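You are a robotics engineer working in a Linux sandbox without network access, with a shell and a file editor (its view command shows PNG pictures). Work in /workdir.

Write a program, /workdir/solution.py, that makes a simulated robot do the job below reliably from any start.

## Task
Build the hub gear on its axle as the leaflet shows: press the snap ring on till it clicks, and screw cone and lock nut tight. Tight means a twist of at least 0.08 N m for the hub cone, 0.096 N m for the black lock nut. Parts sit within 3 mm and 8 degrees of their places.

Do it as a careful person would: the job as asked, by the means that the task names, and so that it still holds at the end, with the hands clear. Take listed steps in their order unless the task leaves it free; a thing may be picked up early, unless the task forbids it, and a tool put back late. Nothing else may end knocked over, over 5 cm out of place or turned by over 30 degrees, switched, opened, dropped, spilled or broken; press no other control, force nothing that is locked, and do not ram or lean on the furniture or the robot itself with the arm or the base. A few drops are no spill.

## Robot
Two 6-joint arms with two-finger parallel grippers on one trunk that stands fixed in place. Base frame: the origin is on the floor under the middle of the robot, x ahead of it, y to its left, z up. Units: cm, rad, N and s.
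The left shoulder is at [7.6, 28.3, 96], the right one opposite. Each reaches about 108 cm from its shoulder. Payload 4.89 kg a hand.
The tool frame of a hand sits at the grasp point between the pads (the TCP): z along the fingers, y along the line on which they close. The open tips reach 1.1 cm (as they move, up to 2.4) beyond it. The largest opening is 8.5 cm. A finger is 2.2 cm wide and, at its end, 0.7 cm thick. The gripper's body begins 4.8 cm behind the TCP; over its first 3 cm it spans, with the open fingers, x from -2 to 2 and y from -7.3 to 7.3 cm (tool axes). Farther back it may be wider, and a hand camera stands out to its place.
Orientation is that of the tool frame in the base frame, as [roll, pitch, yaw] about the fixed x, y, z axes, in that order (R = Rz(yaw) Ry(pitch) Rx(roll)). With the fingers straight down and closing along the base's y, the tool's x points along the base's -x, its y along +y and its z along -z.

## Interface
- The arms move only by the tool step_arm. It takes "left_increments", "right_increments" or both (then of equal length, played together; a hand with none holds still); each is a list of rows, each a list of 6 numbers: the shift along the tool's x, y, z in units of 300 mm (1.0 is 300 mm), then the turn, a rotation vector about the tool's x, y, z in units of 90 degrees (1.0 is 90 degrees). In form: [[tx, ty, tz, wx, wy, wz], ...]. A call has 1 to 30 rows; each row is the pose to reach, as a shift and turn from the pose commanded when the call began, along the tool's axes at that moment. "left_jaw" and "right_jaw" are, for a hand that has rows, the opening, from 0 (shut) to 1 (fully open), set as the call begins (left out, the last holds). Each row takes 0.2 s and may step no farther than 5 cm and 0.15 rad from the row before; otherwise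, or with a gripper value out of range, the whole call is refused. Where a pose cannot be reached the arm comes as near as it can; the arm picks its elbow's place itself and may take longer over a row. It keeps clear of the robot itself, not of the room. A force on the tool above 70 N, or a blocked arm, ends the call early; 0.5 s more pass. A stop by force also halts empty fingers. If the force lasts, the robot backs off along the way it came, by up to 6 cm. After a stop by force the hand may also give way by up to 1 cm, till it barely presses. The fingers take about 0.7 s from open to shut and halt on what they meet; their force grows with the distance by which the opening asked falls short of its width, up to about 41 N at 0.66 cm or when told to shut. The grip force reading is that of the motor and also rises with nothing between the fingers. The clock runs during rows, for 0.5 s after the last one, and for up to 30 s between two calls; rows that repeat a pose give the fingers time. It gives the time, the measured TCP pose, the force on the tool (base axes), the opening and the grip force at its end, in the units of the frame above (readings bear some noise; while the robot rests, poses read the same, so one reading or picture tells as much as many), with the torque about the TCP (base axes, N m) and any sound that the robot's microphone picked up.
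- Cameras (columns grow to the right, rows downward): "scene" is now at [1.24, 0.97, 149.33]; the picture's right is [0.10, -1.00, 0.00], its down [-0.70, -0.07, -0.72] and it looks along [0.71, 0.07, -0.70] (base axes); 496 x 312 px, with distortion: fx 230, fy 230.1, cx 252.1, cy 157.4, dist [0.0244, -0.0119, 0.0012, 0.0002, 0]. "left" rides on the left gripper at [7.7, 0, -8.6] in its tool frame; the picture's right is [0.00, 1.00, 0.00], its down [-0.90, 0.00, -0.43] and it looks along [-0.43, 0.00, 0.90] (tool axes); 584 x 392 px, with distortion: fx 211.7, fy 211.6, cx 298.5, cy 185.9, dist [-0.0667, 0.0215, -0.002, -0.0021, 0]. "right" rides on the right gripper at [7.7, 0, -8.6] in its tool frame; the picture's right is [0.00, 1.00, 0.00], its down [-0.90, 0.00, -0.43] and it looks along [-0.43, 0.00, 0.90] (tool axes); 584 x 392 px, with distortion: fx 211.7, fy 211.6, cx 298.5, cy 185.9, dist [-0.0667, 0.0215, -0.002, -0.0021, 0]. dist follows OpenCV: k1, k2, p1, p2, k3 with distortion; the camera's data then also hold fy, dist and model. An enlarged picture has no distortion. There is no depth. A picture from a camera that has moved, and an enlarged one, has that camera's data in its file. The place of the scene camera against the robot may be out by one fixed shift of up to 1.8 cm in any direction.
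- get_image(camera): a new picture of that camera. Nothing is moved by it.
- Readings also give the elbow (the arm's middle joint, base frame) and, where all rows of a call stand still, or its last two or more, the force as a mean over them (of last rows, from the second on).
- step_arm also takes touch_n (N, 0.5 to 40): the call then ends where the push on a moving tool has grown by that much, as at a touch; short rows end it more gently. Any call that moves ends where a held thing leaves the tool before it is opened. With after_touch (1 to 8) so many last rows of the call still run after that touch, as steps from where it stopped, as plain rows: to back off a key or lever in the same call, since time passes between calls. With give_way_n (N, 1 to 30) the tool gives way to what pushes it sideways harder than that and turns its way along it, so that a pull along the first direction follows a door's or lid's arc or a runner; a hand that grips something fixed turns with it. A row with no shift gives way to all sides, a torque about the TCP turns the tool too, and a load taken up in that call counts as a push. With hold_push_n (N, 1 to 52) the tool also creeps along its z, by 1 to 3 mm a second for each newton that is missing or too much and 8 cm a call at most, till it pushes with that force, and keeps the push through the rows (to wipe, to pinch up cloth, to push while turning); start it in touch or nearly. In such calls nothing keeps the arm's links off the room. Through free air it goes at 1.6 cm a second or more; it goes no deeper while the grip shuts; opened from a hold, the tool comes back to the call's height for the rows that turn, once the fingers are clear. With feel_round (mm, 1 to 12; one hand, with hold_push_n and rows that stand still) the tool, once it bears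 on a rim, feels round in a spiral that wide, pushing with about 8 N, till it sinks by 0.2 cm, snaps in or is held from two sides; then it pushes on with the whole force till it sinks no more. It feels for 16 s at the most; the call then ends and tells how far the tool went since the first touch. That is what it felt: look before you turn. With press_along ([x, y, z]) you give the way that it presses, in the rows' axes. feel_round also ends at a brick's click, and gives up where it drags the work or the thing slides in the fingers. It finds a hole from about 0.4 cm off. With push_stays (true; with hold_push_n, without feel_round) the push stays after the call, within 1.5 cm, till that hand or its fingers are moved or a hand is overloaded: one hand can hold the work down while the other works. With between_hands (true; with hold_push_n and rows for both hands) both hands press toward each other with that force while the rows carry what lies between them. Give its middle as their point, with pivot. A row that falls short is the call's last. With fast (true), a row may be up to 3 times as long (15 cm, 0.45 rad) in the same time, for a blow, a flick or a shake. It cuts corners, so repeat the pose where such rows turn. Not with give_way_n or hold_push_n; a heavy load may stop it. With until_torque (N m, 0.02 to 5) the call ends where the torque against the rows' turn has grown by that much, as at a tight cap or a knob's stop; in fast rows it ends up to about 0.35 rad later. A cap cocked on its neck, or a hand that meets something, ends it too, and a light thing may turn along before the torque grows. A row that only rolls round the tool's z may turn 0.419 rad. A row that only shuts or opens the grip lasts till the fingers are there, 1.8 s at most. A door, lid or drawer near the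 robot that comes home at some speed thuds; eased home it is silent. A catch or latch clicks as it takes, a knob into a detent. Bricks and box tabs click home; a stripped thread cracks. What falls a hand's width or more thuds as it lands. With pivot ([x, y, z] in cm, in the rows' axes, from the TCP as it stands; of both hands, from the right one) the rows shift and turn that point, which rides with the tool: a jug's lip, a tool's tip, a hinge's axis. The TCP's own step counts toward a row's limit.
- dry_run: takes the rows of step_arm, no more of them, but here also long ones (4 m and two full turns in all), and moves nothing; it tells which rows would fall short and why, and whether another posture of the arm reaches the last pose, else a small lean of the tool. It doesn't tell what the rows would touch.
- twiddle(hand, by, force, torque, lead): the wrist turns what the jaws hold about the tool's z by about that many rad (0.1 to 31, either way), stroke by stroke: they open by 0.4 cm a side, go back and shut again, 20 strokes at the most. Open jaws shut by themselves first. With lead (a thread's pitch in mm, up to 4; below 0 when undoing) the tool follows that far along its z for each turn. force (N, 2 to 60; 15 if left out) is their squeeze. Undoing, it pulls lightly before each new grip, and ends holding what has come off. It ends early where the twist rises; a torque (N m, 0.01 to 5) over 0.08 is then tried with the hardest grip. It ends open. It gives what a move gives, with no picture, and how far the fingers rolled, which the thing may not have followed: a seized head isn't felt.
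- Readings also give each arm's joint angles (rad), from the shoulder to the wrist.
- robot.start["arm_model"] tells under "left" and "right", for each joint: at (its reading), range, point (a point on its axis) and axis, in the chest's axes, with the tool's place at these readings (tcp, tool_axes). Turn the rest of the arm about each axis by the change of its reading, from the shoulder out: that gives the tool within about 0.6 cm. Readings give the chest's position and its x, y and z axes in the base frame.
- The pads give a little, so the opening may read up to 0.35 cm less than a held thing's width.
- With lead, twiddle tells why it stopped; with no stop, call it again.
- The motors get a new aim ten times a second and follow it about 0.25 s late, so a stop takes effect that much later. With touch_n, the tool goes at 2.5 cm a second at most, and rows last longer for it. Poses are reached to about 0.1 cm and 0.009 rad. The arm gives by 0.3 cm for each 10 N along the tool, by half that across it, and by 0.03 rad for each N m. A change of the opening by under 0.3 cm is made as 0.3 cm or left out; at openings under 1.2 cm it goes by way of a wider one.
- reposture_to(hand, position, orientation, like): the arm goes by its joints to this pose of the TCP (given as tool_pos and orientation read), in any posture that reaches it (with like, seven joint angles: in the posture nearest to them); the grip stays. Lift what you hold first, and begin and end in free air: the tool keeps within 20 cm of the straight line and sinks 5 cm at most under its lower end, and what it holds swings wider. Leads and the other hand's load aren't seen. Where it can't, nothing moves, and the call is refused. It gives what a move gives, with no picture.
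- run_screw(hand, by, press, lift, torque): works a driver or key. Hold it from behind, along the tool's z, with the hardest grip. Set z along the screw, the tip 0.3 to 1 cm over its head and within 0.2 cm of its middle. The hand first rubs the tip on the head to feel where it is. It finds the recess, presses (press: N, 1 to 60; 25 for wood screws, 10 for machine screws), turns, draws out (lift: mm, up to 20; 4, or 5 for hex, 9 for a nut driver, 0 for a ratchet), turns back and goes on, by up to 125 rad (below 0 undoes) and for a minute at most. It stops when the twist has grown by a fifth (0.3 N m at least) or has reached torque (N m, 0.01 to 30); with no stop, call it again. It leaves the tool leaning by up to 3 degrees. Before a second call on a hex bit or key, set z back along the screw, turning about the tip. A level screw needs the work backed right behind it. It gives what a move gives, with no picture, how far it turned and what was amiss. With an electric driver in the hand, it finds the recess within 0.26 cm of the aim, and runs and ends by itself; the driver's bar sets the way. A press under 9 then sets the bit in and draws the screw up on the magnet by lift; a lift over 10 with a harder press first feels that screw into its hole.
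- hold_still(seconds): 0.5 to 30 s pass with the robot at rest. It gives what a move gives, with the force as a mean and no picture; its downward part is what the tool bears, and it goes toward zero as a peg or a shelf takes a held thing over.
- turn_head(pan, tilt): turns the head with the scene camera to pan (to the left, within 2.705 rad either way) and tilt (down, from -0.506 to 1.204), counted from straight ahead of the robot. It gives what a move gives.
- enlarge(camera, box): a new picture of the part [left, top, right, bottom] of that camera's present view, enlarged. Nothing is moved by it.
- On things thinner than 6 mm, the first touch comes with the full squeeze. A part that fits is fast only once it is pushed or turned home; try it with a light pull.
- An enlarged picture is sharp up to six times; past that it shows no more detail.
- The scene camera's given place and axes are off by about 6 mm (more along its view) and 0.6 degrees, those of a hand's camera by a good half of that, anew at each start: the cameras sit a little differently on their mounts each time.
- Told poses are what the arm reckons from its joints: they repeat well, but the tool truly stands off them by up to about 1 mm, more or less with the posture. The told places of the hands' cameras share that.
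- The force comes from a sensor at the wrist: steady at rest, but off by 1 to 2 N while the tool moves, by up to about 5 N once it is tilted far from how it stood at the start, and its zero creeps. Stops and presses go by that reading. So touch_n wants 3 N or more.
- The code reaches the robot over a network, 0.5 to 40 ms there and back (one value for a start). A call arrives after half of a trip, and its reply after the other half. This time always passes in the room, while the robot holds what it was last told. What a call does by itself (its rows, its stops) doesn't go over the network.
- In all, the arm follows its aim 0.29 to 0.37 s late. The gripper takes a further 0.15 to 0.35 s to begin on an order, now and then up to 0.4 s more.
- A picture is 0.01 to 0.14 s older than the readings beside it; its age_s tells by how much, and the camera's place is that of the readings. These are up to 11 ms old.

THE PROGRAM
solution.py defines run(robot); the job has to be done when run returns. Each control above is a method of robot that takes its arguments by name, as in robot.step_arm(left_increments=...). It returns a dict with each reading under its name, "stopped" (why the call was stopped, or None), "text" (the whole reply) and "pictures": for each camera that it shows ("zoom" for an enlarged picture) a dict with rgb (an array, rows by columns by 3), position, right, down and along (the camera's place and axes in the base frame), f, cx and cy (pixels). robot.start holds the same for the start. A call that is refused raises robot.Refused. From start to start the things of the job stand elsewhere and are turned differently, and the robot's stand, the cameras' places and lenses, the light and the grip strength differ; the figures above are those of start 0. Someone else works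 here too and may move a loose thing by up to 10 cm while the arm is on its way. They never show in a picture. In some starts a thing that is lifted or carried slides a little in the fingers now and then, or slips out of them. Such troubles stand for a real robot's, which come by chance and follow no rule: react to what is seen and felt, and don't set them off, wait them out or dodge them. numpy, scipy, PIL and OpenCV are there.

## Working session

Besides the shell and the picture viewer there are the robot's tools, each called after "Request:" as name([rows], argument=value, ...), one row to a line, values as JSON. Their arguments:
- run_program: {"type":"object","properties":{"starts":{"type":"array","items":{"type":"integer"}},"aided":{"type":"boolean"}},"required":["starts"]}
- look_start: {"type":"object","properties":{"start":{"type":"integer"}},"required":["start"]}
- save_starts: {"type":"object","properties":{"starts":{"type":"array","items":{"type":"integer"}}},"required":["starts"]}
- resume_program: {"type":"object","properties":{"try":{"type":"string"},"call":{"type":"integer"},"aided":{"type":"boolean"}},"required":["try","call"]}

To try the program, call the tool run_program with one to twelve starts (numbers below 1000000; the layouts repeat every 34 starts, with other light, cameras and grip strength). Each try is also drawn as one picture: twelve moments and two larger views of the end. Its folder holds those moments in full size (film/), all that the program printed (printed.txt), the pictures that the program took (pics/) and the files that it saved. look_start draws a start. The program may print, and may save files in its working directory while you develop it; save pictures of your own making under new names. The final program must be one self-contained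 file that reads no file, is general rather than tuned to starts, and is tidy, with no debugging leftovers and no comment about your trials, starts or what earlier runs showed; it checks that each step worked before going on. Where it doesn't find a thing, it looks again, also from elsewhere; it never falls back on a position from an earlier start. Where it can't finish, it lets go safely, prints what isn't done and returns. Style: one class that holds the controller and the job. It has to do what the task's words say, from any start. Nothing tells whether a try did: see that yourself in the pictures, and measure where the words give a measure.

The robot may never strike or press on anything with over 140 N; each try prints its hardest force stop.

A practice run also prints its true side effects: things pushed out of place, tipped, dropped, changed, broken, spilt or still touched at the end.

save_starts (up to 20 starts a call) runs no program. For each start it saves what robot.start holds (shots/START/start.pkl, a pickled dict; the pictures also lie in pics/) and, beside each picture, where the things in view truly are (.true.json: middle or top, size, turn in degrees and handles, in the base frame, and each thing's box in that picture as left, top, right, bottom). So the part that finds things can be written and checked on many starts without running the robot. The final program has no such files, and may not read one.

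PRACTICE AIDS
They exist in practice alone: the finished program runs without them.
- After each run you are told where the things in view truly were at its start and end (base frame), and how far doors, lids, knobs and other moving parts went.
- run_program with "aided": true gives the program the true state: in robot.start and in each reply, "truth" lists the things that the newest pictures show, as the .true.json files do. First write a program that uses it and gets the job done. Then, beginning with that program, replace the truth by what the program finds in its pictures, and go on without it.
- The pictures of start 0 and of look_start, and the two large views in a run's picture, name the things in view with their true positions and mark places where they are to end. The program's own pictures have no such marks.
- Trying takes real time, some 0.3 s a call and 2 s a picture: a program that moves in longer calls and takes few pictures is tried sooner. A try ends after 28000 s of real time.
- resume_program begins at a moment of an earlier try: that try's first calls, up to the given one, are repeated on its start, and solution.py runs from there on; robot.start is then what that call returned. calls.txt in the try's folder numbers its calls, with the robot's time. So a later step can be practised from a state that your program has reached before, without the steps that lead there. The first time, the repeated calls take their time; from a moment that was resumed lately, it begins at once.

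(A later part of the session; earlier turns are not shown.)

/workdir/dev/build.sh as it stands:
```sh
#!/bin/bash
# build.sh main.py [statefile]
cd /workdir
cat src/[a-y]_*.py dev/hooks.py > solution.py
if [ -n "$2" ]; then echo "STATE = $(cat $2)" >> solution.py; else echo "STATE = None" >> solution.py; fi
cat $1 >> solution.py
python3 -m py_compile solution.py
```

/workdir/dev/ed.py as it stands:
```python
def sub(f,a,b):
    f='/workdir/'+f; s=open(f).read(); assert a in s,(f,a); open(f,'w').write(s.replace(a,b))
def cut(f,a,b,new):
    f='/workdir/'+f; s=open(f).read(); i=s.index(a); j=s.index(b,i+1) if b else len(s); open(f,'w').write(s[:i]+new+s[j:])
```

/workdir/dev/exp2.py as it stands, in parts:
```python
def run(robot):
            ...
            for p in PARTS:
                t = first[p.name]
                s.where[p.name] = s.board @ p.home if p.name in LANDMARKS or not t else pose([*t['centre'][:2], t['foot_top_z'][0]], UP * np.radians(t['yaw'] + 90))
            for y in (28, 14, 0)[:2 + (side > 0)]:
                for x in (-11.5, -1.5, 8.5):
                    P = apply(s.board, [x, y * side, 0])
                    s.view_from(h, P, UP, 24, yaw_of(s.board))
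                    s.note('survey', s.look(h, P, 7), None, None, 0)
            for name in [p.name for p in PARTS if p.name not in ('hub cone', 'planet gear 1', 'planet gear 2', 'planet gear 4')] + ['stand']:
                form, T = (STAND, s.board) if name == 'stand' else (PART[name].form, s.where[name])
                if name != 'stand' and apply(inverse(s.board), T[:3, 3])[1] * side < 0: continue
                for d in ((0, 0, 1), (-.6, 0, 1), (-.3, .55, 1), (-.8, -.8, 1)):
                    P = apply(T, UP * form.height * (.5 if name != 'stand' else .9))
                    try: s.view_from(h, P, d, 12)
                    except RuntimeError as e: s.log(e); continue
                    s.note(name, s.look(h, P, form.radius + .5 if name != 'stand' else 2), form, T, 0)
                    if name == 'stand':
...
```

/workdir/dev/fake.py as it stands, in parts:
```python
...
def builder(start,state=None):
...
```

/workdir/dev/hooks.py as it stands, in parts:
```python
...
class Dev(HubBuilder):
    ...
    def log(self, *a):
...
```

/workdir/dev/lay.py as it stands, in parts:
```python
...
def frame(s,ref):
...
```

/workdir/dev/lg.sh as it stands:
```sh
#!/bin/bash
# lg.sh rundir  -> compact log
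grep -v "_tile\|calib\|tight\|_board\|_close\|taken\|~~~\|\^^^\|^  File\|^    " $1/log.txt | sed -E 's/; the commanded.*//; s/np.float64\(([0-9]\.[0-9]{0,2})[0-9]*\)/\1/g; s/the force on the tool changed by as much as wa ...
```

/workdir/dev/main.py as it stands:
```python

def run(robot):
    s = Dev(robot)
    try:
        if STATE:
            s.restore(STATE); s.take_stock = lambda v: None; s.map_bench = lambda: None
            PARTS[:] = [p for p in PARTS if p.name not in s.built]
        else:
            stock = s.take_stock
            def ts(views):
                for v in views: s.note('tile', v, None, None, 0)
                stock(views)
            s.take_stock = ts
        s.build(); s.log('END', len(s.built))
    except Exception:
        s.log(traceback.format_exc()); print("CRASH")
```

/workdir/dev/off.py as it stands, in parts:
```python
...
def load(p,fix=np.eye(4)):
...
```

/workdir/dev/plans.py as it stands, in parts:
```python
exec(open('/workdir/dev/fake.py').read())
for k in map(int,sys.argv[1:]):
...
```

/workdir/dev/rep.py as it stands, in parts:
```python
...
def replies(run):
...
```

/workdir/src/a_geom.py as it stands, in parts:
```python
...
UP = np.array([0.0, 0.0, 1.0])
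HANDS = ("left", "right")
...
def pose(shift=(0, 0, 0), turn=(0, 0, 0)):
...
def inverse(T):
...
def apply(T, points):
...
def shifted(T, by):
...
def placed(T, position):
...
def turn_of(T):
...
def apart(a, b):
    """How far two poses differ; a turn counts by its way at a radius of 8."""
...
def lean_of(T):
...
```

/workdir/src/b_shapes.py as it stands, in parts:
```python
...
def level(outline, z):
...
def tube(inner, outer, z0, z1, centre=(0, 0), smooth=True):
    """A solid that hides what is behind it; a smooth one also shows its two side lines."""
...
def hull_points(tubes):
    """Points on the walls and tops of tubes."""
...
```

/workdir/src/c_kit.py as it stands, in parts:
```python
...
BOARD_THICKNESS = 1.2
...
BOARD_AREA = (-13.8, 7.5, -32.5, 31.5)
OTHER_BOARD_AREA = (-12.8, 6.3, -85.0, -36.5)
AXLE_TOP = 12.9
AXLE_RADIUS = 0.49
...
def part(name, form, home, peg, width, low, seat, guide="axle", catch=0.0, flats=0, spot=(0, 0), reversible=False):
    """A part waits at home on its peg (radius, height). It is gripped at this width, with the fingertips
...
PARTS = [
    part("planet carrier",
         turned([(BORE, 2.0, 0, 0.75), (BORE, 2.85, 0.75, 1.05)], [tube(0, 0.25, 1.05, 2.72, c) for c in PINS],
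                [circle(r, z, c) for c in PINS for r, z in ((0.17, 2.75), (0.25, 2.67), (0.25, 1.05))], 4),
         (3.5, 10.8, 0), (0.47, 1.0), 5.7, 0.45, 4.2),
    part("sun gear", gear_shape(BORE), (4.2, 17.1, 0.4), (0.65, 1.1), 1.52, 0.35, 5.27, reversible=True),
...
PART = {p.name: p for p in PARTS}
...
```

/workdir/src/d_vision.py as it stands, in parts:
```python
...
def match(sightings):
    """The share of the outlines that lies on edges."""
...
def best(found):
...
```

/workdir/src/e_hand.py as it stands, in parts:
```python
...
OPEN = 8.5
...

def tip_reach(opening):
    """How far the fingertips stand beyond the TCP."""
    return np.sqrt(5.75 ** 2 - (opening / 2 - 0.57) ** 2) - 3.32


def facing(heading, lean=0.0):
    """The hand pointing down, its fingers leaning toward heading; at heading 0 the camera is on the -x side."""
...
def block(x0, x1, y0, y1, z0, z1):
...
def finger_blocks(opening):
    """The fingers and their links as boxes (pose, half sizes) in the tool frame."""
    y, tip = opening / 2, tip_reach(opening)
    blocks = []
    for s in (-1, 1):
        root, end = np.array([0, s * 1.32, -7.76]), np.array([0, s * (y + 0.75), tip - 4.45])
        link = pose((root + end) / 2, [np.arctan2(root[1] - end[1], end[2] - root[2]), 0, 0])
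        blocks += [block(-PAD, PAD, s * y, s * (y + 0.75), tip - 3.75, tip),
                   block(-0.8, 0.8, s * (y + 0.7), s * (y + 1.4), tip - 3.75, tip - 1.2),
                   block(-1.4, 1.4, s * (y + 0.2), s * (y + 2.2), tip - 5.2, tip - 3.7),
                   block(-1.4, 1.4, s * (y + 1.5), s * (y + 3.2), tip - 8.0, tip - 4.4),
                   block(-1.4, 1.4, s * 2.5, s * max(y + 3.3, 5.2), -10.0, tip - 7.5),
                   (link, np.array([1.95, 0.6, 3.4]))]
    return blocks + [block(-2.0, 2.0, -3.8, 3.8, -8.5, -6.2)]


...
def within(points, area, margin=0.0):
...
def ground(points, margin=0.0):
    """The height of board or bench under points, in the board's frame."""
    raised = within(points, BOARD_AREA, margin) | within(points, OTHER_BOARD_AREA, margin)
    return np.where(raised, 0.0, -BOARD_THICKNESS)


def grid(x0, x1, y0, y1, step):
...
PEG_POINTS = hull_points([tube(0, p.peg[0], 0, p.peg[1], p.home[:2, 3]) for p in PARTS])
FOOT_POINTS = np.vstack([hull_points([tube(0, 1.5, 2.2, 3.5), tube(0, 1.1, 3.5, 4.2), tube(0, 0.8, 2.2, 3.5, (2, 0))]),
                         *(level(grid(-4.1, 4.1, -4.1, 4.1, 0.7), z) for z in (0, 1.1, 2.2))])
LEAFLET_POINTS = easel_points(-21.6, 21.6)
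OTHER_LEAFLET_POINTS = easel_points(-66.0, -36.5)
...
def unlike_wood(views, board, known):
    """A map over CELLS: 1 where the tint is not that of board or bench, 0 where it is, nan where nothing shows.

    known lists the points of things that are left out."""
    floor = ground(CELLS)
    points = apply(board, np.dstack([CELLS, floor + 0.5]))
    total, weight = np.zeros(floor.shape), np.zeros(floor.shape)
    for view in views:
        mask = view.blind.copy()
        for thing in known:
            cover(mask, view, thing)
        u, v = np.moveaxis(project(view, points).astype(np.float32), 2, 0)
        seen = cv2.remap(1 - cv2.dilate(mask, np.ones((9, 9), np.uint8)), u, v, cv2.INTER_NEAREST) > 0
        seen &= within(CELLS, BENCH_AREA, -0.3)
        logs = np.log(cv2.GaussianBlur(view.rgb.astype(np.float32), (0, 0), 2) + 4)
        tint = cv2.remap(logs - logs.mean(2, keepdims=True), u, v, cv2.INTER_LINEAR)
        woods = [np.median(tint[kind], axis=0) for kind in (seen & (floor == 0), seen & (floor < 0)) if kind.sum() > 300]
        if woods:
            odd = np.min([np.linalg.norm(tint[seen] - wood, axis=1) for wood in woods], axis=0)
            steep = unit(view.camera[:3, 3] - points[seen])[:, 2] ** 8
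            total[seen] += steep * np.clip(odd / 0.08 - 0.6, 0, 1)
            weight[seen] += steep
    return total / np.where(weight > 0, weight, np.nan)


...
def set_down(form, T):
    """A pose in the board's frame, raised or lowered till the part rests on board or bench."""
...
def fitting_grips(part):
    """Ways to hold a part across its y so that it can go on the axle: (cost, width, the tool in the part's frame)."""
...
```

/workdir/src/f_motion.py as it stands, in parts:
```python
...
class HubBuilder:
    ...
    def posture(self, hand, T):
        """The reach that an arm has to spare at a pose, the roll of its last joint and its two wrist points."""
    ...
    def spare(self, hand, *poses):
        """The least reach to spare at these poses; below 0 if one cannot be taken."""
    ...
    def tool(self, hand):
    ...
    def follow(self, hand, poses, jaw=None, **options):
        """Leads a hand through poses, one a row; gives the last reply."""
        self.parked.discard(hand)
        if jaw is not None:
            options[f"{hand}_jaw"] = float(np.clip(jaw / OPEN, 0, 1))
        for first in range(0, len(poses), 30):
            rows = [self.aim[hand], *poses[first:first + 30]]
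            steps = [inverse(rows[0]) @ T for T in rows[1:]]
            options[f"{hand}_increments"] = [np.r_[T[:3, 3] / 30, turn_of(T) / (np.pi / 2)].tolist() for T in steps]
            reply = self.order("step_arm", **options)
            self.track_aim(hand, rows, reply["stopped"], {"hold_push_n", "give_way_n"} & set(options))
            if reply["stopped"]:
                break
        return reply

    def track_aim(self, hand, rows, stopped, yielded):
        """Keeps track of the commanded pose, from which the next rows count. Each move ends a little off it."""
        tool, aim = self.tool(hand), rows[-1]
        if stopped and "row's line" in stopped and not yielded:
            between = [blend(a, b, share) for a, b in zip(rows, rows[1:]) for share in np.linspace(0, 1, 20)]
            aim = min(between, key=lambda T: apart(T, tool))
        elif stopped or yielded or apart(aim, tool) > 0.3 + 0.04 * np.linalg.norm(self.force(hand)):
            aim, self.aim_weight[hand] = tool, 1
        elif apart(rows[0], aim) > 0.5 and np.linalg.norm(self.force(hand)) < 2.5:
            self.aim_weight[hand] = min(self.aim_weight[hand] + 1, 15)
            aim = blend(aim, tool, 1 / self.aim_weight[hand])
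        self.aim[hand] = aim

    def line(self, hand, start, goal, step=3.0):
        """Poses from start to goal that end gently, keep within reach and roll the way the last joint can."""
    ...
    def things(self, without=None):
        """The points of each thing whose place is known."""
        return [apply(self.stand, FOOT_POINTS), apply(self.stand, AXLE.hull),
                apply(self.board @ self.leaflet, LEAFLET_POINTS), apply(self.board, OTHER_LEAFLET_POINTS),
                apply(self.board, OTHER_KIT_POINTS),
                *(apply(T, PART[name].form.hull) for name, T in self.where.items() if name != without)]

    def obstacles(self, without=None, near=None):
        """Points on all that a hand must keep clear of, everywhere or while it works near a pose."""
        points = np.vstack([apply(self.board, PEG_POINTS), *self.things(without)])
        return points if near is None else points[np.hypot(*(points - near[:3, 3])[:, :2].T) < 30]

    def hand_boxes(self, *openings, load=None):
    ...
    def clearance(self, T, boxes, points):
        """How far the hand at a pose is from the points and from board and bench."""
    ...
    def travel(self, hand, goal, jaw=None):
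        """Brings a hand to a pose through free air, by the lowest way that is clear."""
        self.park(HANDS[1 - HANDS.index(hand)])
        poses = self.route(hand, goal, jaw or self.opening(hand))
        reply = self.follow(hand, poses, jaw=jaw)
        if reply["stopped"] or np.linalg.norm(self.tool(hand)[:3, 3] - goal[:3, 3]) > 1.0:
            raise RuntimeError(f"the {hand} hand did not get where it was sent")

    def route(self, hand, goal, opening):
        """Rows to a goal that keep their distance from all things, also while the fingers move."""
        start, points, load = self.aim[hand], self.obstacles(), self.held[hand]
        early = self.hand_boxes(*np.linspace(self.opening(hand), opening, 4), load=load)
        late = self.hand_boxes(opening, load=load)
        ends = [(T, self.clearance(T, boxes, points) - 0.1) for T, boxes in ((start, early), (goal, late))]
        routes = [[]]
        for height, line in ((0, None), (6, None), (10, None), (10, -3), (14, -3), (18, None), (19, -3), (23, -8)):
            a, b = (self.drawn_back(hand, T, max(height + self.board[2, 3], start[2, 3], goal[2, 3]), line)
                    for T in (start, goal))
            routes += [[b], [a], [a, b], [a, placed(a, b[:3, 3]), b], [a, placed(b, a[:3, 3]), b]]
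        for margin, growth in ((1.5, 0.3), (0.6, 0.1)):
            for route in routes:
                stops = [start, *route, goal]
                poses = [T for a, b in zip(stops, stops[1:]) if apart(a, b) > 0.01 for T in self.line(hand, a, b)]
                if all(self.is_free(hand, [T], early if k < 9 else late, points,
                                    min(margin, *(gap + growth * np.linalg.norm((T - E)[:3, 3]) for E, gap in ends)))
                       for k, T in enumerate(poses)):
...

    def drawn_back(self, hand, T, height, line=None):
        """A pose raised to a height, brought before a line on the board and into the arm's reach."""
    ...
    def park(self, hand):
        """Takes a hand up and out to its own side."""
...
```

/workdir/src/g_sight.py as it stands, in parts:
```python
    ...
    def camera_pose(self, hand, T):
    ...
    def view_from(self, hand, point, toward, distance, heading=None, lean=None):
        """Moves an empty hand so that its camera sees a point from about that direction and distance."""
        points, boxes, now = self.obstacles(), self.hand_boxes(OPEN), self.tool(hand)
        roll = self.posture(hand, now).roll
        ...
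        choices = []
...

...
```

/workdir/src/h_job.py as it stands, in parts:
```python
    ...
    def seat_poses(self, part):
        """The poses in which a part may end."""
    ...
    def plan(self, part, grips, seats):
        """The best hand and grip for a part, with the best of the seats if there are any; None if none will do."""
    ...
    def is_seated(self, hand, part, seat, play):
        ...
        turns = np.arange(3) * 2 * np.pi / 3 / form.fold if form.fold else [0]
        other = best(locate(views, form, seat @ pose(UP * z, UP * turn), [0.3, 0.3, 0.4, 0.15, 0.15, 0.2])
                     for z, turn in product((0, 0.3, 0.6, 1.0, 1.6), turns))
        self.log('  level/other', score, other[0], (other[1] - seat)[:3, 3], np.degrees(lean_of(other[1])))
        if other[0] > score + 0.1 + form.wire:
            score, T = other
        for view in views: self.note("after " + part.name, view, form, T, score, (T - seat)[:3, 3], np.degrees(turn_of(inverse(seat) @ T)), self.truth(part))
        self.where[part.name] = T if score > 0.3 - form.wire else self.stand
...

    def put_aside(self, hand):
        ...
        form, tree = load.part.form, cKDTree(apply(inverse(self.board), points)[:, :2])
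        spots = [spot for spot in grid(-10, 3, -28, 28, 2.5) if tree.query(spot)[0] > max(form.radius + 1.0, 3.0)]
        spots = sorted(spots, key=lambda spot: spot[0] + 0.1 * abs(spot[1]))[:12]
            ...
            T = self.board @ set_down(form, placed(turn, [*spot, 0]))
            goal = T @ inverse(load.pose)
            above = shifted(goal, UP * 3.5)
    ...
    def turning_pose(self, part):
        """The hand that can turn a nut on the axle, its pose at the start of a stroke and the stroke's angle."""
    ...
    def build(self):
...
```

```bash
cd /workdir && cat > dev/t.py <<'E'
exec(open('/workdir/dev/fake.py').read())
for k,n,h in ((0,184,'left'),(1,133,'right'),(6,145,'left'),(17,109,'left'),(2,120,'left'),(2,154,'left')):
    R={d['n']:d for d in replies(f'runs/017_start{k}')}; s=builder(k,sorted(glob.glob(f'runs/017_start{k}/state*'))[0])
    a=tool(R[n-2],h); m,r=R[n]['args'][h+'_increments']; b=a@pose(np.array(r[:3])*30,np.array(r[3:])*np.pi/2); c=tool(R[n],h)
    print(k,m,R[n]['clock']-R[n-2]['clock']); [print('   ',T[:3,3].round(1),(inverse(s.board)@T)[:3,3].round(1),T[:3,2].round(2),round(s.posture(h,T).spare,1),round(s.posture(h,T).roll,1)) for T in (a,b,c)]
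    print([round(float(s.posture(h,T).spare),1) for T in s.line(h,a,b)])
E
python3 dev/t.py;  python3 dev/show.py 3 0.6 runs/017_start2/05[0-5]*.pkl
```

```text
0 28 1.6000000000000227
    [79.5  2.5 89.2] [-6.3  0.3 14. ] [-0.15  0.12 -0.98] 2.2 -2.8
    [85.7  2.7 86.8] [-0.1  0.4 11.6] [ 0.15  0.12 -0.98] 4.5 -1.0
    [82.6  3.5 89.1] [-3.1  1.3 14. ] [-0.15  0.12 -0.98] 0.0 -2.8
[2.3, 2.4, 2.5, 2.6, 2.8, 2.9, 3.0, 3.1, 3.2, 3.4, 3.5, 3.6, 3.7, 3.8, 3.9, 4.0, 4.1, 4.2, 4.3, 4.4, 4.5, 4.5]
1 12 4.699999999999989
    [85.5 -5.5 83.5] [1.3 1.2 8.3] [-0.  0. -1.] 4.3 -0.3
    [90.6 -3.7 80.4] [6.  3.9 5.2] [ 0.15  0.13 -0.98] 4.1 -0.4
    [88.  -4.6 92. ] [ 3.6  2.6 16.8] [-0.    0.01 -1.  ] 0.0 -0.3
[4.3, 4.3, 4.2, 4.1, 4.1]
6 13 4.2999999999999545
    [89.1 17.4 83.5] [-1.3  1.3  8.4] [-0.01 -0.   -1.  ] 5.1 0.5
    [92.2 11.3 80. ] [ 1.3 -5.   4.9] [ 0.15 -0.13 -0.98] 5.3 0.5
    [91.  12.2 92. ] [ 0.1 -4.  16.9] [-0. -0. -1.] 0.0 0.4
[5.1, 5.3, 5.3, 5.3, 5.3]
17 12 4.900000000000006
    [81.4  2.4 84.8] [-0.1 -0.2  9.6] [-0.01  0.01 -1.  ] 6.0 -0.0
    [86.1 -1.7 81.8] [ 4.3 -4.5  6.6] [ 0.19 -0.06 -0.98] 5.6 -0.0
    [84.8 -1.  92.1] [ 3.2 -3.7 16.9] [-0.01  0.01 -1.  ] 0.0 -0.0
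[6.0, 6.0, 5.9, 5.7, 5.6]
2 18 2.8000000000000114
    [71.4 16.7 82. ] [-10.1   8.1   6.8] [-0.  0. -1.] 21.9 -0.3
    [83.8 11.6 92.6] [ 1.2  1.  17.4] [-0.    0.02 -1.  ] 6.1 -1.1
    [73.4 16.  92.7] [-8.3  7.  17.5] [-0.  0. -1.] 17.2 -0.5
[21.1, 19.4, 17.8, 16.2, 14.5, 12.8, 11.2, 9.5, 7.8, 6.7, 6.1]
2 25 4.2999999999999545
    [71.5 16.8 82. ] [-10.1   8.1   6.8] [ 0. -0. -1.] 22.1 0.4
    [83.8 11.7 92.6] [ 1.3  1.1 17.4] [-0.  0. -1.] 6.2 -1.1
    [77.8 14.2 92.6] [-4.2  4.5 17.4] [-0.  0. -1.] 12.6 -0.4
[21.6, 20.6, 19.7, 18.8, 17.8, 16.9, 15.9, 14.9, 14.0, 13.0, 12.0, 11.1, 10.1, 9.1, 8.2, 7.2, 6.5, 6.2]
```

View /workdir/pics/m.png

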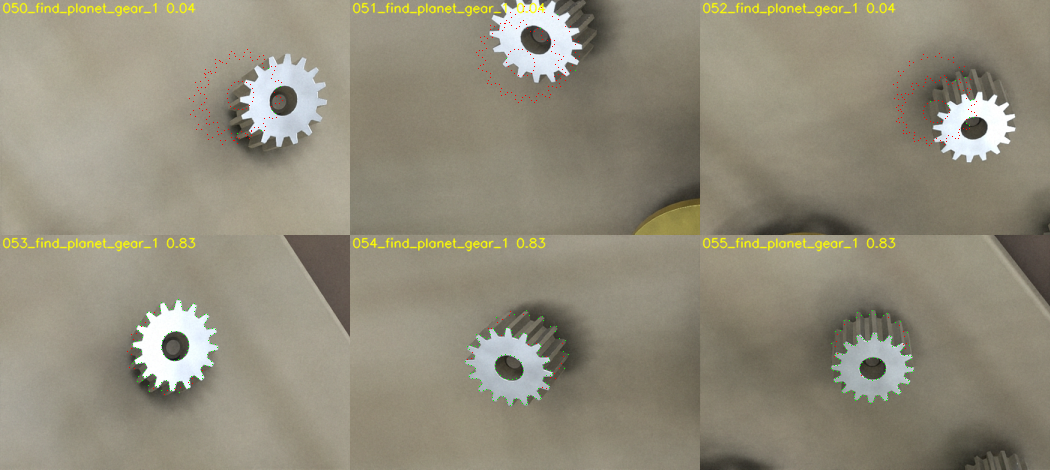

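```bash
cd /workdir && cat > dev/t.py <<'E'
exec(open('/workdir/dev/fake.py').read())
for k,n,h,name in ((14,113,'left','planet gear 1'),(15,130,'left','planet gear 2')):
    R={d['n']:d for d in replies(f'runs/017_start{k}')}; s=builder(k,f'runs/017_start{k}/state_{n}.txt')
    a=shifted(tool(R[n-1],h),s.offset[h]); s.aim[h]=a; p=PART[name]; pl=s.plan(p,fitting_grips(p),s.seat_poses(p)); g=shifted(pl.lying@pl.grip,UP*3.5)
    print((inverse(s.board)@a)[:3],s.posture(h,a).roll,s.posture(h,g).roll,s.posture(h,a).spare)
    pts=s.obstacles(); bx=s.hand_boxes(8.5,6,4)
    for z in (0,2,4,8): T=s.drawn_back(h,a,a[2,3]+z); print(z,s.clearance(T,bx,pts),np.linalg.norm(pts[:,None]-s.posture(h,T).wrists,axis=2).min())
    print(s.clearance(g,s.hand_boxes(4),pts))
E
python3 dev/t.py
cat > dev/stat.py <<'E'
import re,sys,glob,collections,numpy as np
S=collections.defaultdict(lambda:collections.defaultdict(list))
for d in sys.argv[1:]:
    k=d.split('start')[1].strip('/'); part=None
    for l in open(d+'/log.txt'):
        m=re.match(r'\[\d+ \d+s (\d+)r\] (.*)',l)
        if not m: continue
        t=m[2].strip()
        if t.startswith('STATE'): part=t[6:]; part=re.sub(r' \d','',part); S[part]['n'].append(k)
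        x=re.match(r'\d+_(find|pre|held|guide|after|stuck)\S* (\S+)',t)
        if x and part: S[part][x[1]].append((float(x[2]),k))
        if t.startswith('pushed'): S[part]['pushed'].append((0,k))
for p,s in S.items():
    print('%-14s n%d'%(p,len(s['n'])),*['%s %.2f(%s)/%.2f'%(a,*min(s[a]),np.median([v for v,_ in s[a]])) for a in ('find','pre','held','guide','after') if s[a]],*['%s:%s'%(a,','.join(k for _,k in s[a])) for a in ('pushed','stuck') if s[a]])
E
python3 dev/stat.py runs/017_start*; tail -qn3 runs/017_start*/log.txt | grep -c .; grep -h "STATE gear ring" runs/017_start*/log.txt | tr '\n' ' '
```

```text
PLAN planet gear 1 left lean 16 cost 1.6 drop 0.0 gap 0.41 spare 2.1
[[ 0.273  0.962  0.002 -0.172]
 [ 0.962 -0.273 -0.    -0.244]
 [-0.     0.002 -1.    11.95 ]] 1.5725742738520303 0.28053667729091414 0.051560796512475804
0 0.5134558795867292 23.26729203864556
2 0.11843579132789728 25.27944172720783
4 0.8029933221830272 27.298065002540536
8 17.696374979463727 31.35762189257356
2.507002371730323
PLAN planet gear 2 left lean 0 cost 0.4 drop 0.0 gap 0.41 spare 9.4
[[-0.98  -0.017  0.201  1.475]
 [-0.016  1.     0.005 -1.082]
 [-0.201  0.002 -0.98  11.547]] -0.2911461467986142 0.1584975021845345 11.85960380906846
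0 0.3994861863501642 22.57164324476809
2 0.4273678510440613 24.553913356167385
4 0.594097364109595 26.53884404858782
8 17.11846289787112 30.514609748470406
4.577515346996677
planet carrier n12 find 0.52(14)/0.61 pre 0.49(14)/0.56 held 0.51(17)/0.57 guide 0.75(8)/0.82 after 0.55(14)/0.58 pushed:0,1,10,12,14,15,16,17,18,2,6,8
sun gear       n12 pre 0.78(14)/0.82 held 0.69(6)/0.76 guide 0.55(14)/0.82 after 0.55(10)/0.69
planet gear    n48 find 0.04(2)/0.63 pre 0.69(16)/0.89 held 0.69(14)/0.85 guide 0.44(14)/0.57 after 0.44(12)/0.78 pushed:1,14,16 stuck:1
carrier plate  n11 pre 0.63(8)/0.69 held 0.57(14)/0.65 guide 0.41(14)/0.50 after 0.61(14)/0.66 pushed:12,8
gear ring      n11 find 0.70(14)/0.74 pre 0.68(1)/0.75 held 0.68(16)/0.78
25
[211 448s 735r] STATE gear ring [202 425s 704r] STATE gear ring [205 436s 698r] STATE gear ring [213 501s 774r] STATE gear ring [210 422s 706r] STATE gear ring [205 433s 706r] STATE gear ring [205 435s 680r] STATE gear ring [202 413s 693r] STATE gear ring [252 499s 774r] STATE gear ring [205 433s 725r] STATE gear ring [206 442s 684r] STATE gear ring 
```

```bash
cd /workdir && for k in 0 14; do dev/lg.sh runs/017_start$k 170 | grep -m3 -B1 "pushed" | grep -v ">>\|^--"; done; for k in 1 16 12 8; do echo == $k; dev/lg.sh runs/017_start$k 170 | grep -v ">>" | sed -n '/STATE sun/,$p' | grep -B3 "pushed" | grep -v "^--"; done; grep -h " sunk" runs/017_start{0,1,2}/log.txt | grep "8.7" | cut -c1-170
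```

```text
88 pushed 1.46 [0.06 -0.01] [-1.1 -0.4 0.7] TRUE [-0.04 0.07] z [5.6 8.4] yaw 180 tilt 0
89 pushed 1.47 [0.04 -0.02] [-1.4 0.6 0.3] TRUE [0.04 0.03] z [5.6 8.5] yaw -1 tilt 1
188 sunk 0.19 0.04 [1.68] [0.01 -0.04] [-0.1 0.8 3. ] TRUE [1.13 -1.18] z [5.4 6.4] yaw 132 tilt 0
189 pushed 0.19 [-0. -0.04] [0.8 0.3 3.3] TRUE [1.03 -1.17] z [5.4 6.4] yaw 132 tilt 0
== 1
123 050_held_planet_gear_1 0.74 [0.00 0.05 -0.00] [-0.19 0.24 -0.46] TRUE [1.31 1.05] z [14.6 15.6] yaw -1 tilt 0
124 051_guide_planet_carrier 0.57 [0.03 0.00 0.00] 0.17
126 sunk 1.68 0.04 [1.68] [0.19 -0.04] [-0.2 0.5 1.2] TRUE [1.31 1.05] z [6.9 8. ] yaw -0 tilt 0
127 pushed 1.67 [0.25 -0.00] [-0.2 0. 1.4] TRUE [1.41 1.07] z [6.9 7.9] yaw -0 tilt 1
== 16
140 056_held_planet_gear_2 0.81 [-0.00 0.02 -0.02] [-0.05 -0.93 -0.27] TRUE [0.78 1.29] z [14.5 15.5] yaw 63 tilt 1
141 057_guide_planet_carrier 0.56 [0.01 -0.01 0.00] -0.41
143 sunk 1.46 0.04 [1.68] [0.00 -0.03] [0.8 0.4 0.1] TRUE [-1.14 -1.01] z [6.8 7.8] yaw 63 tilt 1
144 pushed 0.08 [-0.01 -0.00] [0.9 0.8 0.3] TRUE [-1.14 -1.01] z [5.3 6.4] yaw 63 tilt 1
== 12
195 074_held_carrier_plate 0.59 [-0.07 0.02 0.01 ] [0.02 0.36 -0.09] TRUE [1.16 1.03] z [14.5 15.4] yaw -1 tilt 0
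196 075_guide_planet_carrier 0.51 [-0.00 -0.00 0.00] -0.43
198 sunk 3.63 0.44 [6.62, 0.67] [-0.00 0.00] [-0.7 0.3 -1. ] TRUE [0.08 -0.05] z [9.9 10.8] yaw -1 tilt 0
199 pushed 0.42 [-0.01 -0.02] [-0.7 0.2 -0.3] TRUE [0.08 -0.05] z [6.7 7.6] yaw -1 tilt 0
== 8
196 074_held_carrier_plate 0.64 [0.01 0.03 0.00] [0.04 -0.04 0.02] TRUE [1.59 0.2 ] z [14.4 15.3] yaw 1 tilt 0
197 075_guide_planet_carrier 0.46 [0.02 0.02 0.00] 0.37
199 sunk 0.21 0.04 [6.62, 0.67] [-0.02 0.03] [-0.4 -0.1 3.5] TRUE [0.01 -0.02] z [6.4 7.3] yaw 1 tilt 0
200 pushed 0.19 [-0.02 0.02] [-0.1 0.5 2.5] TRUE [0.01 -0.02] z [6.4 7.3] yaw 1 tilt 0
[87 182s 402r]   sunk 1.461 0.14 [np.float64(8.7)] [ 0.054 -0.015] [-0.8 -0.2 -0.3] TRUE [-0.04  0.07] z [5.6 8.4] yaw -179 tilt 0
[87 183s 420r]   sunk 1.369 0.14 [np.float64(8.7)] [ 0.012 -0.037] [0.  0.5 0. ] TRUE [-0.03  0.01] z [5.5 8.4] yaw 1 tilt 1
[106 230s 481r]   sunk 1.499 1.54 [np.float64(7.630000000000001)] [ 0.012 -0.03 ] [ 0.9 -0.1  0.3] TRUE [-0.03  0.01] z [6.8 7.9] yaw -23 tilt 1
[87 183s 427r]   sunk 1.524 0.24 [np.float64(8.7)] [ 0.07  -0.017] [-0.6  0.5  0.5] TRUE [ 0.07 -0.03] z [5.6 8.5] yaw -0 tilt 1
[106 224s 488r]   sunk 1.509 1.54 [np.float64(7.630000000000001)] [0.036 0.019] [-0.3  0.1  0. ] TRUE [ 0.07 -0.03] z [6.8 7.8] yaw -21 tilt 1
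```

```bash
cd /workdir && cat > dev/t.py <<'E'
exec(open('/workdir/dev/fake.py').read())
for k,h in ((1,'right'),):
    s=builder(k); a=s.tool(h)
    for d in replies(f'runs/017_start{k}'):
        if h+'_increments' in d['args']:
            m,r=d['args'][h+'_increments']; a=a@pose(np.array(r[:3])*30,np.array(r[3:])*np.pi/2); c=tool(d,h)
            if d['n']>25 and d['n']<135: print(d['n'],m,round(np.linalg.norm(r[:3])*30),(c-a)[:3,3].round(2),(turn_of(c@inverse(a))*1000).round(0),[o[:200] for o in d['other']])
            if any('measured one' in o for o in d['other']): a=c
E
python3 dev/t.py; grep -h " sunk" runs/017_start*/log.txt | sed -E 's/.*\] (\[[^]]*\]) \[[^]]*\] TRUE.*/\1/' | tr -d '[]' | python3 -c "
import sys,numpy as np
a=np.array([l.split() for l in sys.stdin],float); print(a.mean(0),a.std(0),np.sort(np.hypot(*a.T))[-10:])"
```

```text
26 11 21 [-0.01  0.01 -0.02] [-4. -3.  1.] []
28 18 5 [-0.   -0.04 -0.01] [-0.  1. -2.] []
30 21 8 [ 0.   -0.02 -0.01] [-4.  4.  3.] []
32 19 11 [-0.   -0.04 -0.02] [1. 5. 3.] []
34 13 7 [-0.01  0.01 -0.03] [-2.  2.  2.] []
36 13 8 [ 0.02 -0.07  0.02] [ 0.  4. -2.] []
38 30 26 [-0.01 -0.01  0.05] [ 1.  2. -2.] []
39 12 9 [ 0.06 -0.01  0.  ] [-1. -4. -4.] []
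115 28 61 [ 0.24 -0.1   0.04] [-2. -1. -6.] []
117 2 1 [ 0.33 -0.06  0.05] [-2. -1. -6.] []
118 8 3 [ 0.33 -0.1   0.02] [-2. -1. -6.] []
119 1 0 [0.28 0.01 0.04] [ 0.  1. -5.] []
120 7 3 [ 0.3  -0.1   0.07] [-2. -1. -6.] []
122 14 17 [ 0.26 -0.14  0.1 ] [-3. -8. -4.] []
125 2 0 [ 0.15 -0.18  0.1 ] [ 0. -5. -8.] []
126 29 9 [ 0.29 -0.12  1.66] [ 0. -5. -8.] ["stopped in row 26 (right hand): the force on the tool changed by as much as was asked; the commanded pose now lies on the row's line, as far along as the tool got"]
127 10 2 [ 0.33 -0.1   3.29] [  3. -11.  -7.] ["stopped in row 8 (right hand): the force on the tool changed by as much as was asked; the commanded pose now lies on the row's line, as far along as the tool got"]
129 2 1 [ 0.32 -0.09  3.27] [  3. -11.  -7.] []
130 12 2 [ 0.33 -0.06  3.29] [  2. -13.  -6.] []
131 1 0 [ 0.33 -0.06  3.29] [  2. -13.  -6.] []
132 10 9 [ 0.24 -0.1   3.21] [  2. -13.  -6.] []
133 12 6 [-2.31 -0.97  6.35] [-115.  147.  -86.] ['right hand out of reach, approached as far as the arm can: row 4 (row 4: joint 3 at its end (1 is at the shoulder); short by 2.8 cm and 0.0 rad)']
134 1 0 [-2.31 -0.97  6.36] [-116.  146.  -86.] []
[ 0.01791667 -0.00603571] [0.03472484 0.02398583] [0.05646238 0.06020797 0.06549046 0.06802941 0.06854196 0.069857
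 0.07203471 0.07988116 0.09192388 0.20304926]
```

```bash
cd /workdir && python3 - <<'E'
exec(open('/workdir/dev/ed.py').read())
sub('src/e_hand.py','block(-2.0, 2.0, -3.8, 3.8, -8.5, -6.2)]','block(-2.0, 2.0, -3.8, 3.8, -8.5, -6.2), block(-2.0, 2.0, -1.5, 1.5, -6.2, -4.8)]')
sub('src/f_motion.py','''            routes += [[b], [a], [a, b], [a, placed(a, b[:3, 3]), b], [a, placed(b, a[:3, 3]), b]]''','''            turning = [self.drawn_back(hand, placed(T, at[:3, 3]), at[2, 3]) for T, at in ((a, b), (b, a))]
            routes += [[b], [a], [a, b], *([a, T, b] for T in turning)]''')
sub('src/f_motion.py','''        tool, aim = self.tool(hand), rows[-1]
''','''        tool, aim = self.tool(hand), rows[-1]
        if stopped:
            self.aim[other(hand)], self.aim_weight[other(hand)] = self.tool(other(hand)), 0
''')
sub('src/f_motion.py','min(self.aim_weight[hand] + 1, 15)','min(self.aim_weight[hand] + 1, 15, 1 + 100 / apart(rows[0], aim))')
sub('src/f_motion.py','self.park(HANDS[1 - HANDS.index(hand)])','self.park(other(hand))')
sub('src/f_motion.py','''        if reply["stopped"] or np.linalg''','''        if "held thing" in (reply["stopped"] or ""):
            raise RuntimeError("it slipped out of the fingers")
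        if reply["stopped"] or np.linalg''')
sub('src/e_hand.py','def tip_reach','''def other(hand):
    return HANDS[1 - HANDS.index(hand)]


def tip_reach''')
sub('src/g_sight.py','self.hand_boxes(OPEN), self.tool(hand)','self.hand_boxes(OPEN, 3.0), self.tool(hand)')
sub('src/h_job.py','''        other = best(locate(views, form, seat @ pose(UP * z, UP * turn), [0.3, 0.3, 0.4, 0.15, 0.15, 0.2])
                     for z, turn in product((0, 0.3, 0.6, 1.0, 1.6), turns))
        self.log('  level/other', score, other[0], (other[1] - seat)[:3, 3], np.degrees(lean_of(other[1])))
        if other[0] > score + 0.1 + form.wire:
            score, T = other
''','''        amiss = best(locate(views, form, seat @ pose(UP * z, UP * turn), [0.3, 0.3, 0.4, 0.15, 0.15, 0.2],
                            0.4 if score > 0.35 else 3.0) for z, turn in product((0, 0.3, 0.6, 1.0, 1.6), turns))
        self.log('  level/other', score, amiss[0], (amiss[1] - seat)[:3, 3], np.degrees(lean_of(amiss[1])))
        if amiss[0] > score + 0.1 + form.wire:
            score, T = amiss
''')
sub('src/e_hand.py','''    """The height of board or bench under points, in the board's frame."""
    raised = within(points, BOARD_AREA, margin) | within(points, OTHER_BOARD_AREA, margin)
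    return np.where(raised, 0.0, -BOARD_THICKNESS)''','''    """The height of bench, board or the stand's foot under points, in the board's frame."""
    raised = within(points, BOARD_AREA, margin) | within(points, OTHER_BOARD_AREA, margin)
    return np.where(raised, FOOT_HEIGHT * within(points, FOOT_AREA, margin), -BOARD_THICKNESS)''')
cut('src/e_hand.py','FOOT_POINTS =','LEAFLET_POINTS =','''FOOT_POINTS = np.vstack([level(grid(*FOOT_AREA, 0.7), z) for z in np.linspace(0, FOOT_HEIGHT, 3)])
CLAMP_POINTS = hull_points([tube(0, 1.5, 2.2, 3.5), tube(0, 1.1, 3.5, 4.2), tube(0, 0.8, 2.2, 3.5, (2, 0))])
''')
sub('src/c_kit.py','AXLE_TOP = 12.9','FOOT_AREA = (-4.0, 4.0, -4.0, 4.0)\nFOOT_HEIGHT = 2.2\nAXLE_TOP = 12.9')
sub('src/f_motion.py','return [apply(self.stand, FOOT_POINTS),','return [apply(self.stand, CLAMP_POINTS),')
sub('src/f_motion.py','[apply(self.board, PEG_POINTS), *self','[apply(self.board, PEG_POINTS), apply(self.stand, FOOT_POINTS), *self')
sub('src/e_hand.py','''        woods = [np.median(tint[kind], axis=0) for kind in (seen & (floor == 0), seen & (floor < 0)) if kind.sum() > 300]
''','''        kinds = [seen & (floor == height) for height in np.unique(floor)]
        woods = [np.median(tint[kind], axis=0) for kind in kinds if kind.sum() > 300]
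''')
open('dev/dry.py','w').write('''exec(open('/workdir/dev/fake.py').read())
import traceback
def locate(views,form,guess,*a,**k): return .8,guess.copy()
settle=locate
for k in map(int,sys.argv[1:]):
    s=builder(k,f'data/state{k}.txt'); s.parked=set(); t0=time.time(); S=Record(tw=0,rows=0,calls=0,slip=set(os.environ.get('SLIP','').split(',')))
    s.log=lambda *a: a[0] in ('ASIDE',) and print(*a); s.truth=lambda p:''; s.map_bench=lambda:None; s.take_stock=lambda v:None
    def snap(n): S.part=PART[n]; S.tw=0
    s.snapshot=snap; W=dict(s.where); s.aim={h:s.tool(h) for h in HANDS}
    def recognise(views,board,form,spot): return .8,W[S.part.name]
    s.look=lambda h,p,r: Record(camera=s.camera_pose(h,s.tool(h)))
    def order(c,**a):
        r=dict(stopped=None); S.calls+=1
        for h in HANDS:
            if h+'_increments' in a:
                P=[s.aim[h]]+[s.aim[h]@pose(np.array(x[:3])*30,np.array(x[3:])*np.pi/2) for x in a[h+'_increments']]; S.rows+=len(P)-1
                for x,y in zip(P,P[1:]):
                    d=inverse(x)@y
                    if np.linalg.norm(d[:3,3])>5 or np.linalg.norm(turn_of(d))>.15: print('STEP',S.part.name,np.linalg.norm(d[:3,3]),np.linalg.norm(turn_of(d)))
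                if s.spare(h,*P[1:])<0.05: print('REACH',S.part.name,s.spare(h,*P[1:]),[f.name for f in traceback.extract_stack()[-5:-1]])
                r[h+'_tool_pos']=P[-1][:3,3]-s.offset[h]; r[h+'_orientation']=Rotation.from_matrix(P[-1][:3,:3]).as_euler('xyz')
                if h+'_jaw' in a: r[h+'_gripper_width']=a[h+'_jaw']*OPEN or S.part.width; r[h+'_wrist_torque']=[0,0,.2*(a[h+'_jaw']==0)]
                if 'hold_push_n' in a: s.sounds+='snap'
                if s.held[h] and S.part.name in S.slip and len(P)>12: S.slip.discard(S.part.name); r['stopped']='x'
        if c=='twiddle':
            S.tw+=a['by']; r['fingers rolled']=a['by']; r['stopped']='twist' if S.tw>37 else None; h=a['hand']
            r[h+'_orientation']=Rotation.from_matrix((s.tool(h)@pose(turn=UP*a['by']))[:3,:3]).as_euler('xyz')
        s.reading.update(r); return dict(s.reading)
    s.order=order
    for h in HANDS: s.park(h)
    s.build(); print(k,S.calls,S.rows,'%.0fs'%(time.time()-t0),flush=True)
''')
E
(python3 dev/dry.py 0 2 6 10 14 16 > /tmp/a.txt 2>&1 &  SLIP="hub cone,lock washer,gear ring" python3 dev/dry.py 1 8 12 15 17 18 > /tmp/b.txt 2>&1; wait); cat /tmp/a.txt /tmp/b.txt
```

```text
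The hub is built.
0 337 3331 51s
The hub is built.
2 330 3171 40s
The hub is built.
6 334 3364 38s
The hub is built.
10 341 3539 43s
REACH hub cone -0.14807106710127016 ['screw', 'run_down', 'move', 'follow']
REACH hub cone -0.14807106710125595 ['persist', 'screw', 'move', 'follow']
The hub is built.
14 334 3619 56s
The hub is built.
16 328 3088 41s
gear ring: the left hand did not get where it was sent
ASIDE [-10.     -3.652] 0.0 150.00000000000003
hub cone: the right hand did not get where it was sent
ASIDE [-10.     -3.652] 0.0 180.0
lock washer: the right hand did not get where it was sent
ASIDE [-10.     -6.087] 0.0 180.0
The hub is built.
1 383 3990 46s
gear ring: the left hand did not get where it was sent
Stopped: there is no room to set the gear ring down. Not done: gear ring, clutch, clutch spring, spring collar, ball ring, ball cage, driver, hub sprocket, snap ring, hub cone, lock washer, lock nut.
8 109 1209 18s
gear ring: the left hand did not get where it was sent
ASIDE [-10.     -3.652] 0.0 175.0
hub cone: the right hand did not get where it was sent
ASIDE [-10.     -1.217] 8.537736462515939e-07 125.00000000000001
lock washer: the right hand did not get where it was sent
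ASIDE [-10.     -6.087] 0.0 180.0
The hub is built.
12 380 3887 44s
REACH planet carrier -1.0 ['views_of', 'view_from', 'travel', 'follow']
REACH planet carrier -1.0 ['mount_part', 'take', 'travel', 'follow']
gear ring: the left hand did not get where it was sent
Stopped: there is no room to set the gear ring down. Not done: gear ring, clutch, clutch spring, spring collar, ball ring, ball cage, driver, hub sprocket, snap ring, hub cone, lock washer, lock nut.
15 107 1119 16s
gear ring: the left hand did not get where it was sent
ASIDE [-10.     -3.652] 0.0 175.00000000000023
hub cone: the right hand did not get where it was sent
ASIDE [-10.     -3.652] 0.0 180.0
lock washer: the right hand did not get where it was sent
ASIDE [-10.     -6.087] 0.0 180.0
The hub is built.
17 368 3395 36s
gear ring: the left hand did not get where it was sent
ASIDE [-10.     -3.652] 0.0 180.0
hub cone: the right hand did not get where it was sent
ASIDE [-10.     -3.652] 8.537736462515939e-07 179.99999879258172
lock washer: the right hand did not get where it was sent
ASIDE [-10.     -6.087] 0.0 180.0
The hub is built.
18 369 3449 42s
```

```bash
cd /workdir && cat > dev/t.py <<'E'
exec(open('/workdir/dev/fake.py').read())
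s=builder(14,'data/state14.txt'); p=PART['hub cone']
for q in PARTS: s.where[q.name]=s.stand@q.seat
for q in PARTS[-2:]: del s.where[q.name]
for yaw in (0,.2,.4,.6,.8):
  s.where[p.name]=shifted(s.stand@p.seat@pose(turn=UP*yaw),UP*.0)
  h,st,stroke=s.turning_pose(p); a=shifted(st,UP*2.2)
  print(h,np.degrees(lean_of(st)),s.spare(h,a),s.spare(h,st),[round(float(s.spare(h,T)),2) for T in s.line(h,a,st,.6)])
E
python3 dev/t.py
```

```text
left 178.00000000000006 0.18490795547984362 0.6550467385975054 [0.3, 0.35, 0.45, 0.56, 0.62, 0.66]
left 178.00000000000006 0.18490795547984362 0.6550467385975054 [0.3, 0.35, 0.45, 0.56, 0.62, 0.66]
left 178.00000000000006 0.18490795547984362 0.6550467385975054 [0.3, 0.35, 0.45, 0.56, 0.62, 0.66]
left 178.00000000000006 0.1849079554798294 0.6550467385974912 [0.3, 0.35, 0.45, 0.56, 0.62, 0.66]
left 178.00000000000006 0.18490795547984362 0.6550467385975054 [0.3, 0.35, 0.45, 0.56, 0.62, 0.66]
```

```bash
cd /workdir && python3 - <<'E'
exec(open('/workdir/dev/ed.py').read())
cut('src/h_job.py','        spots = [spot for spot in grid(-10','            goal = T @ inverse(load.pose)','''        spots = [spot for spot in grid(-10.5, 4.2, -29, 28, 1.5) if tree.query(spot)[0] > form.radius + 0.5]
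        spots = sorted(spots, key=lambda spot: spot[0] + 0.1 * abs(spot[1]) - 8 * min(tree.query(spot)[0], 4.5))[:30:2]
        turns = [facing(heading, lean) @ load.pose for heading in np.radians(np.arange(-180, 180, 30))
                 for lean in np.radians(np.arange(-60, 46, 5))]
        for turn, spot in product(sorted(turns, key=lean_of), spots):
            T = self.board @ set_down(form, placed(turn, [*spot, 0]))
''')
E
SLIP="gear ring" python3 dev/dry.py 8 15; dev/build.sh dev/main.py
```

```text
gear ring: the left hand did not get where it was sent
ASIDE [-7.56   4.615] 0.0 150.00000000000006
The hub is built.
8 354 3668 43s
REACH planet carrier -1.0 ['views_of', 'view_from', 'travel', 'follow']
REACH planet carrier -1.0 ['mount_part', 'take', 'travel', 'follow']
gear ring: the left hand did not get where it was sent
ASIDE [-7.56   4.615] 0.0 180.0
The hub is built.
15 342 3285 43s
```

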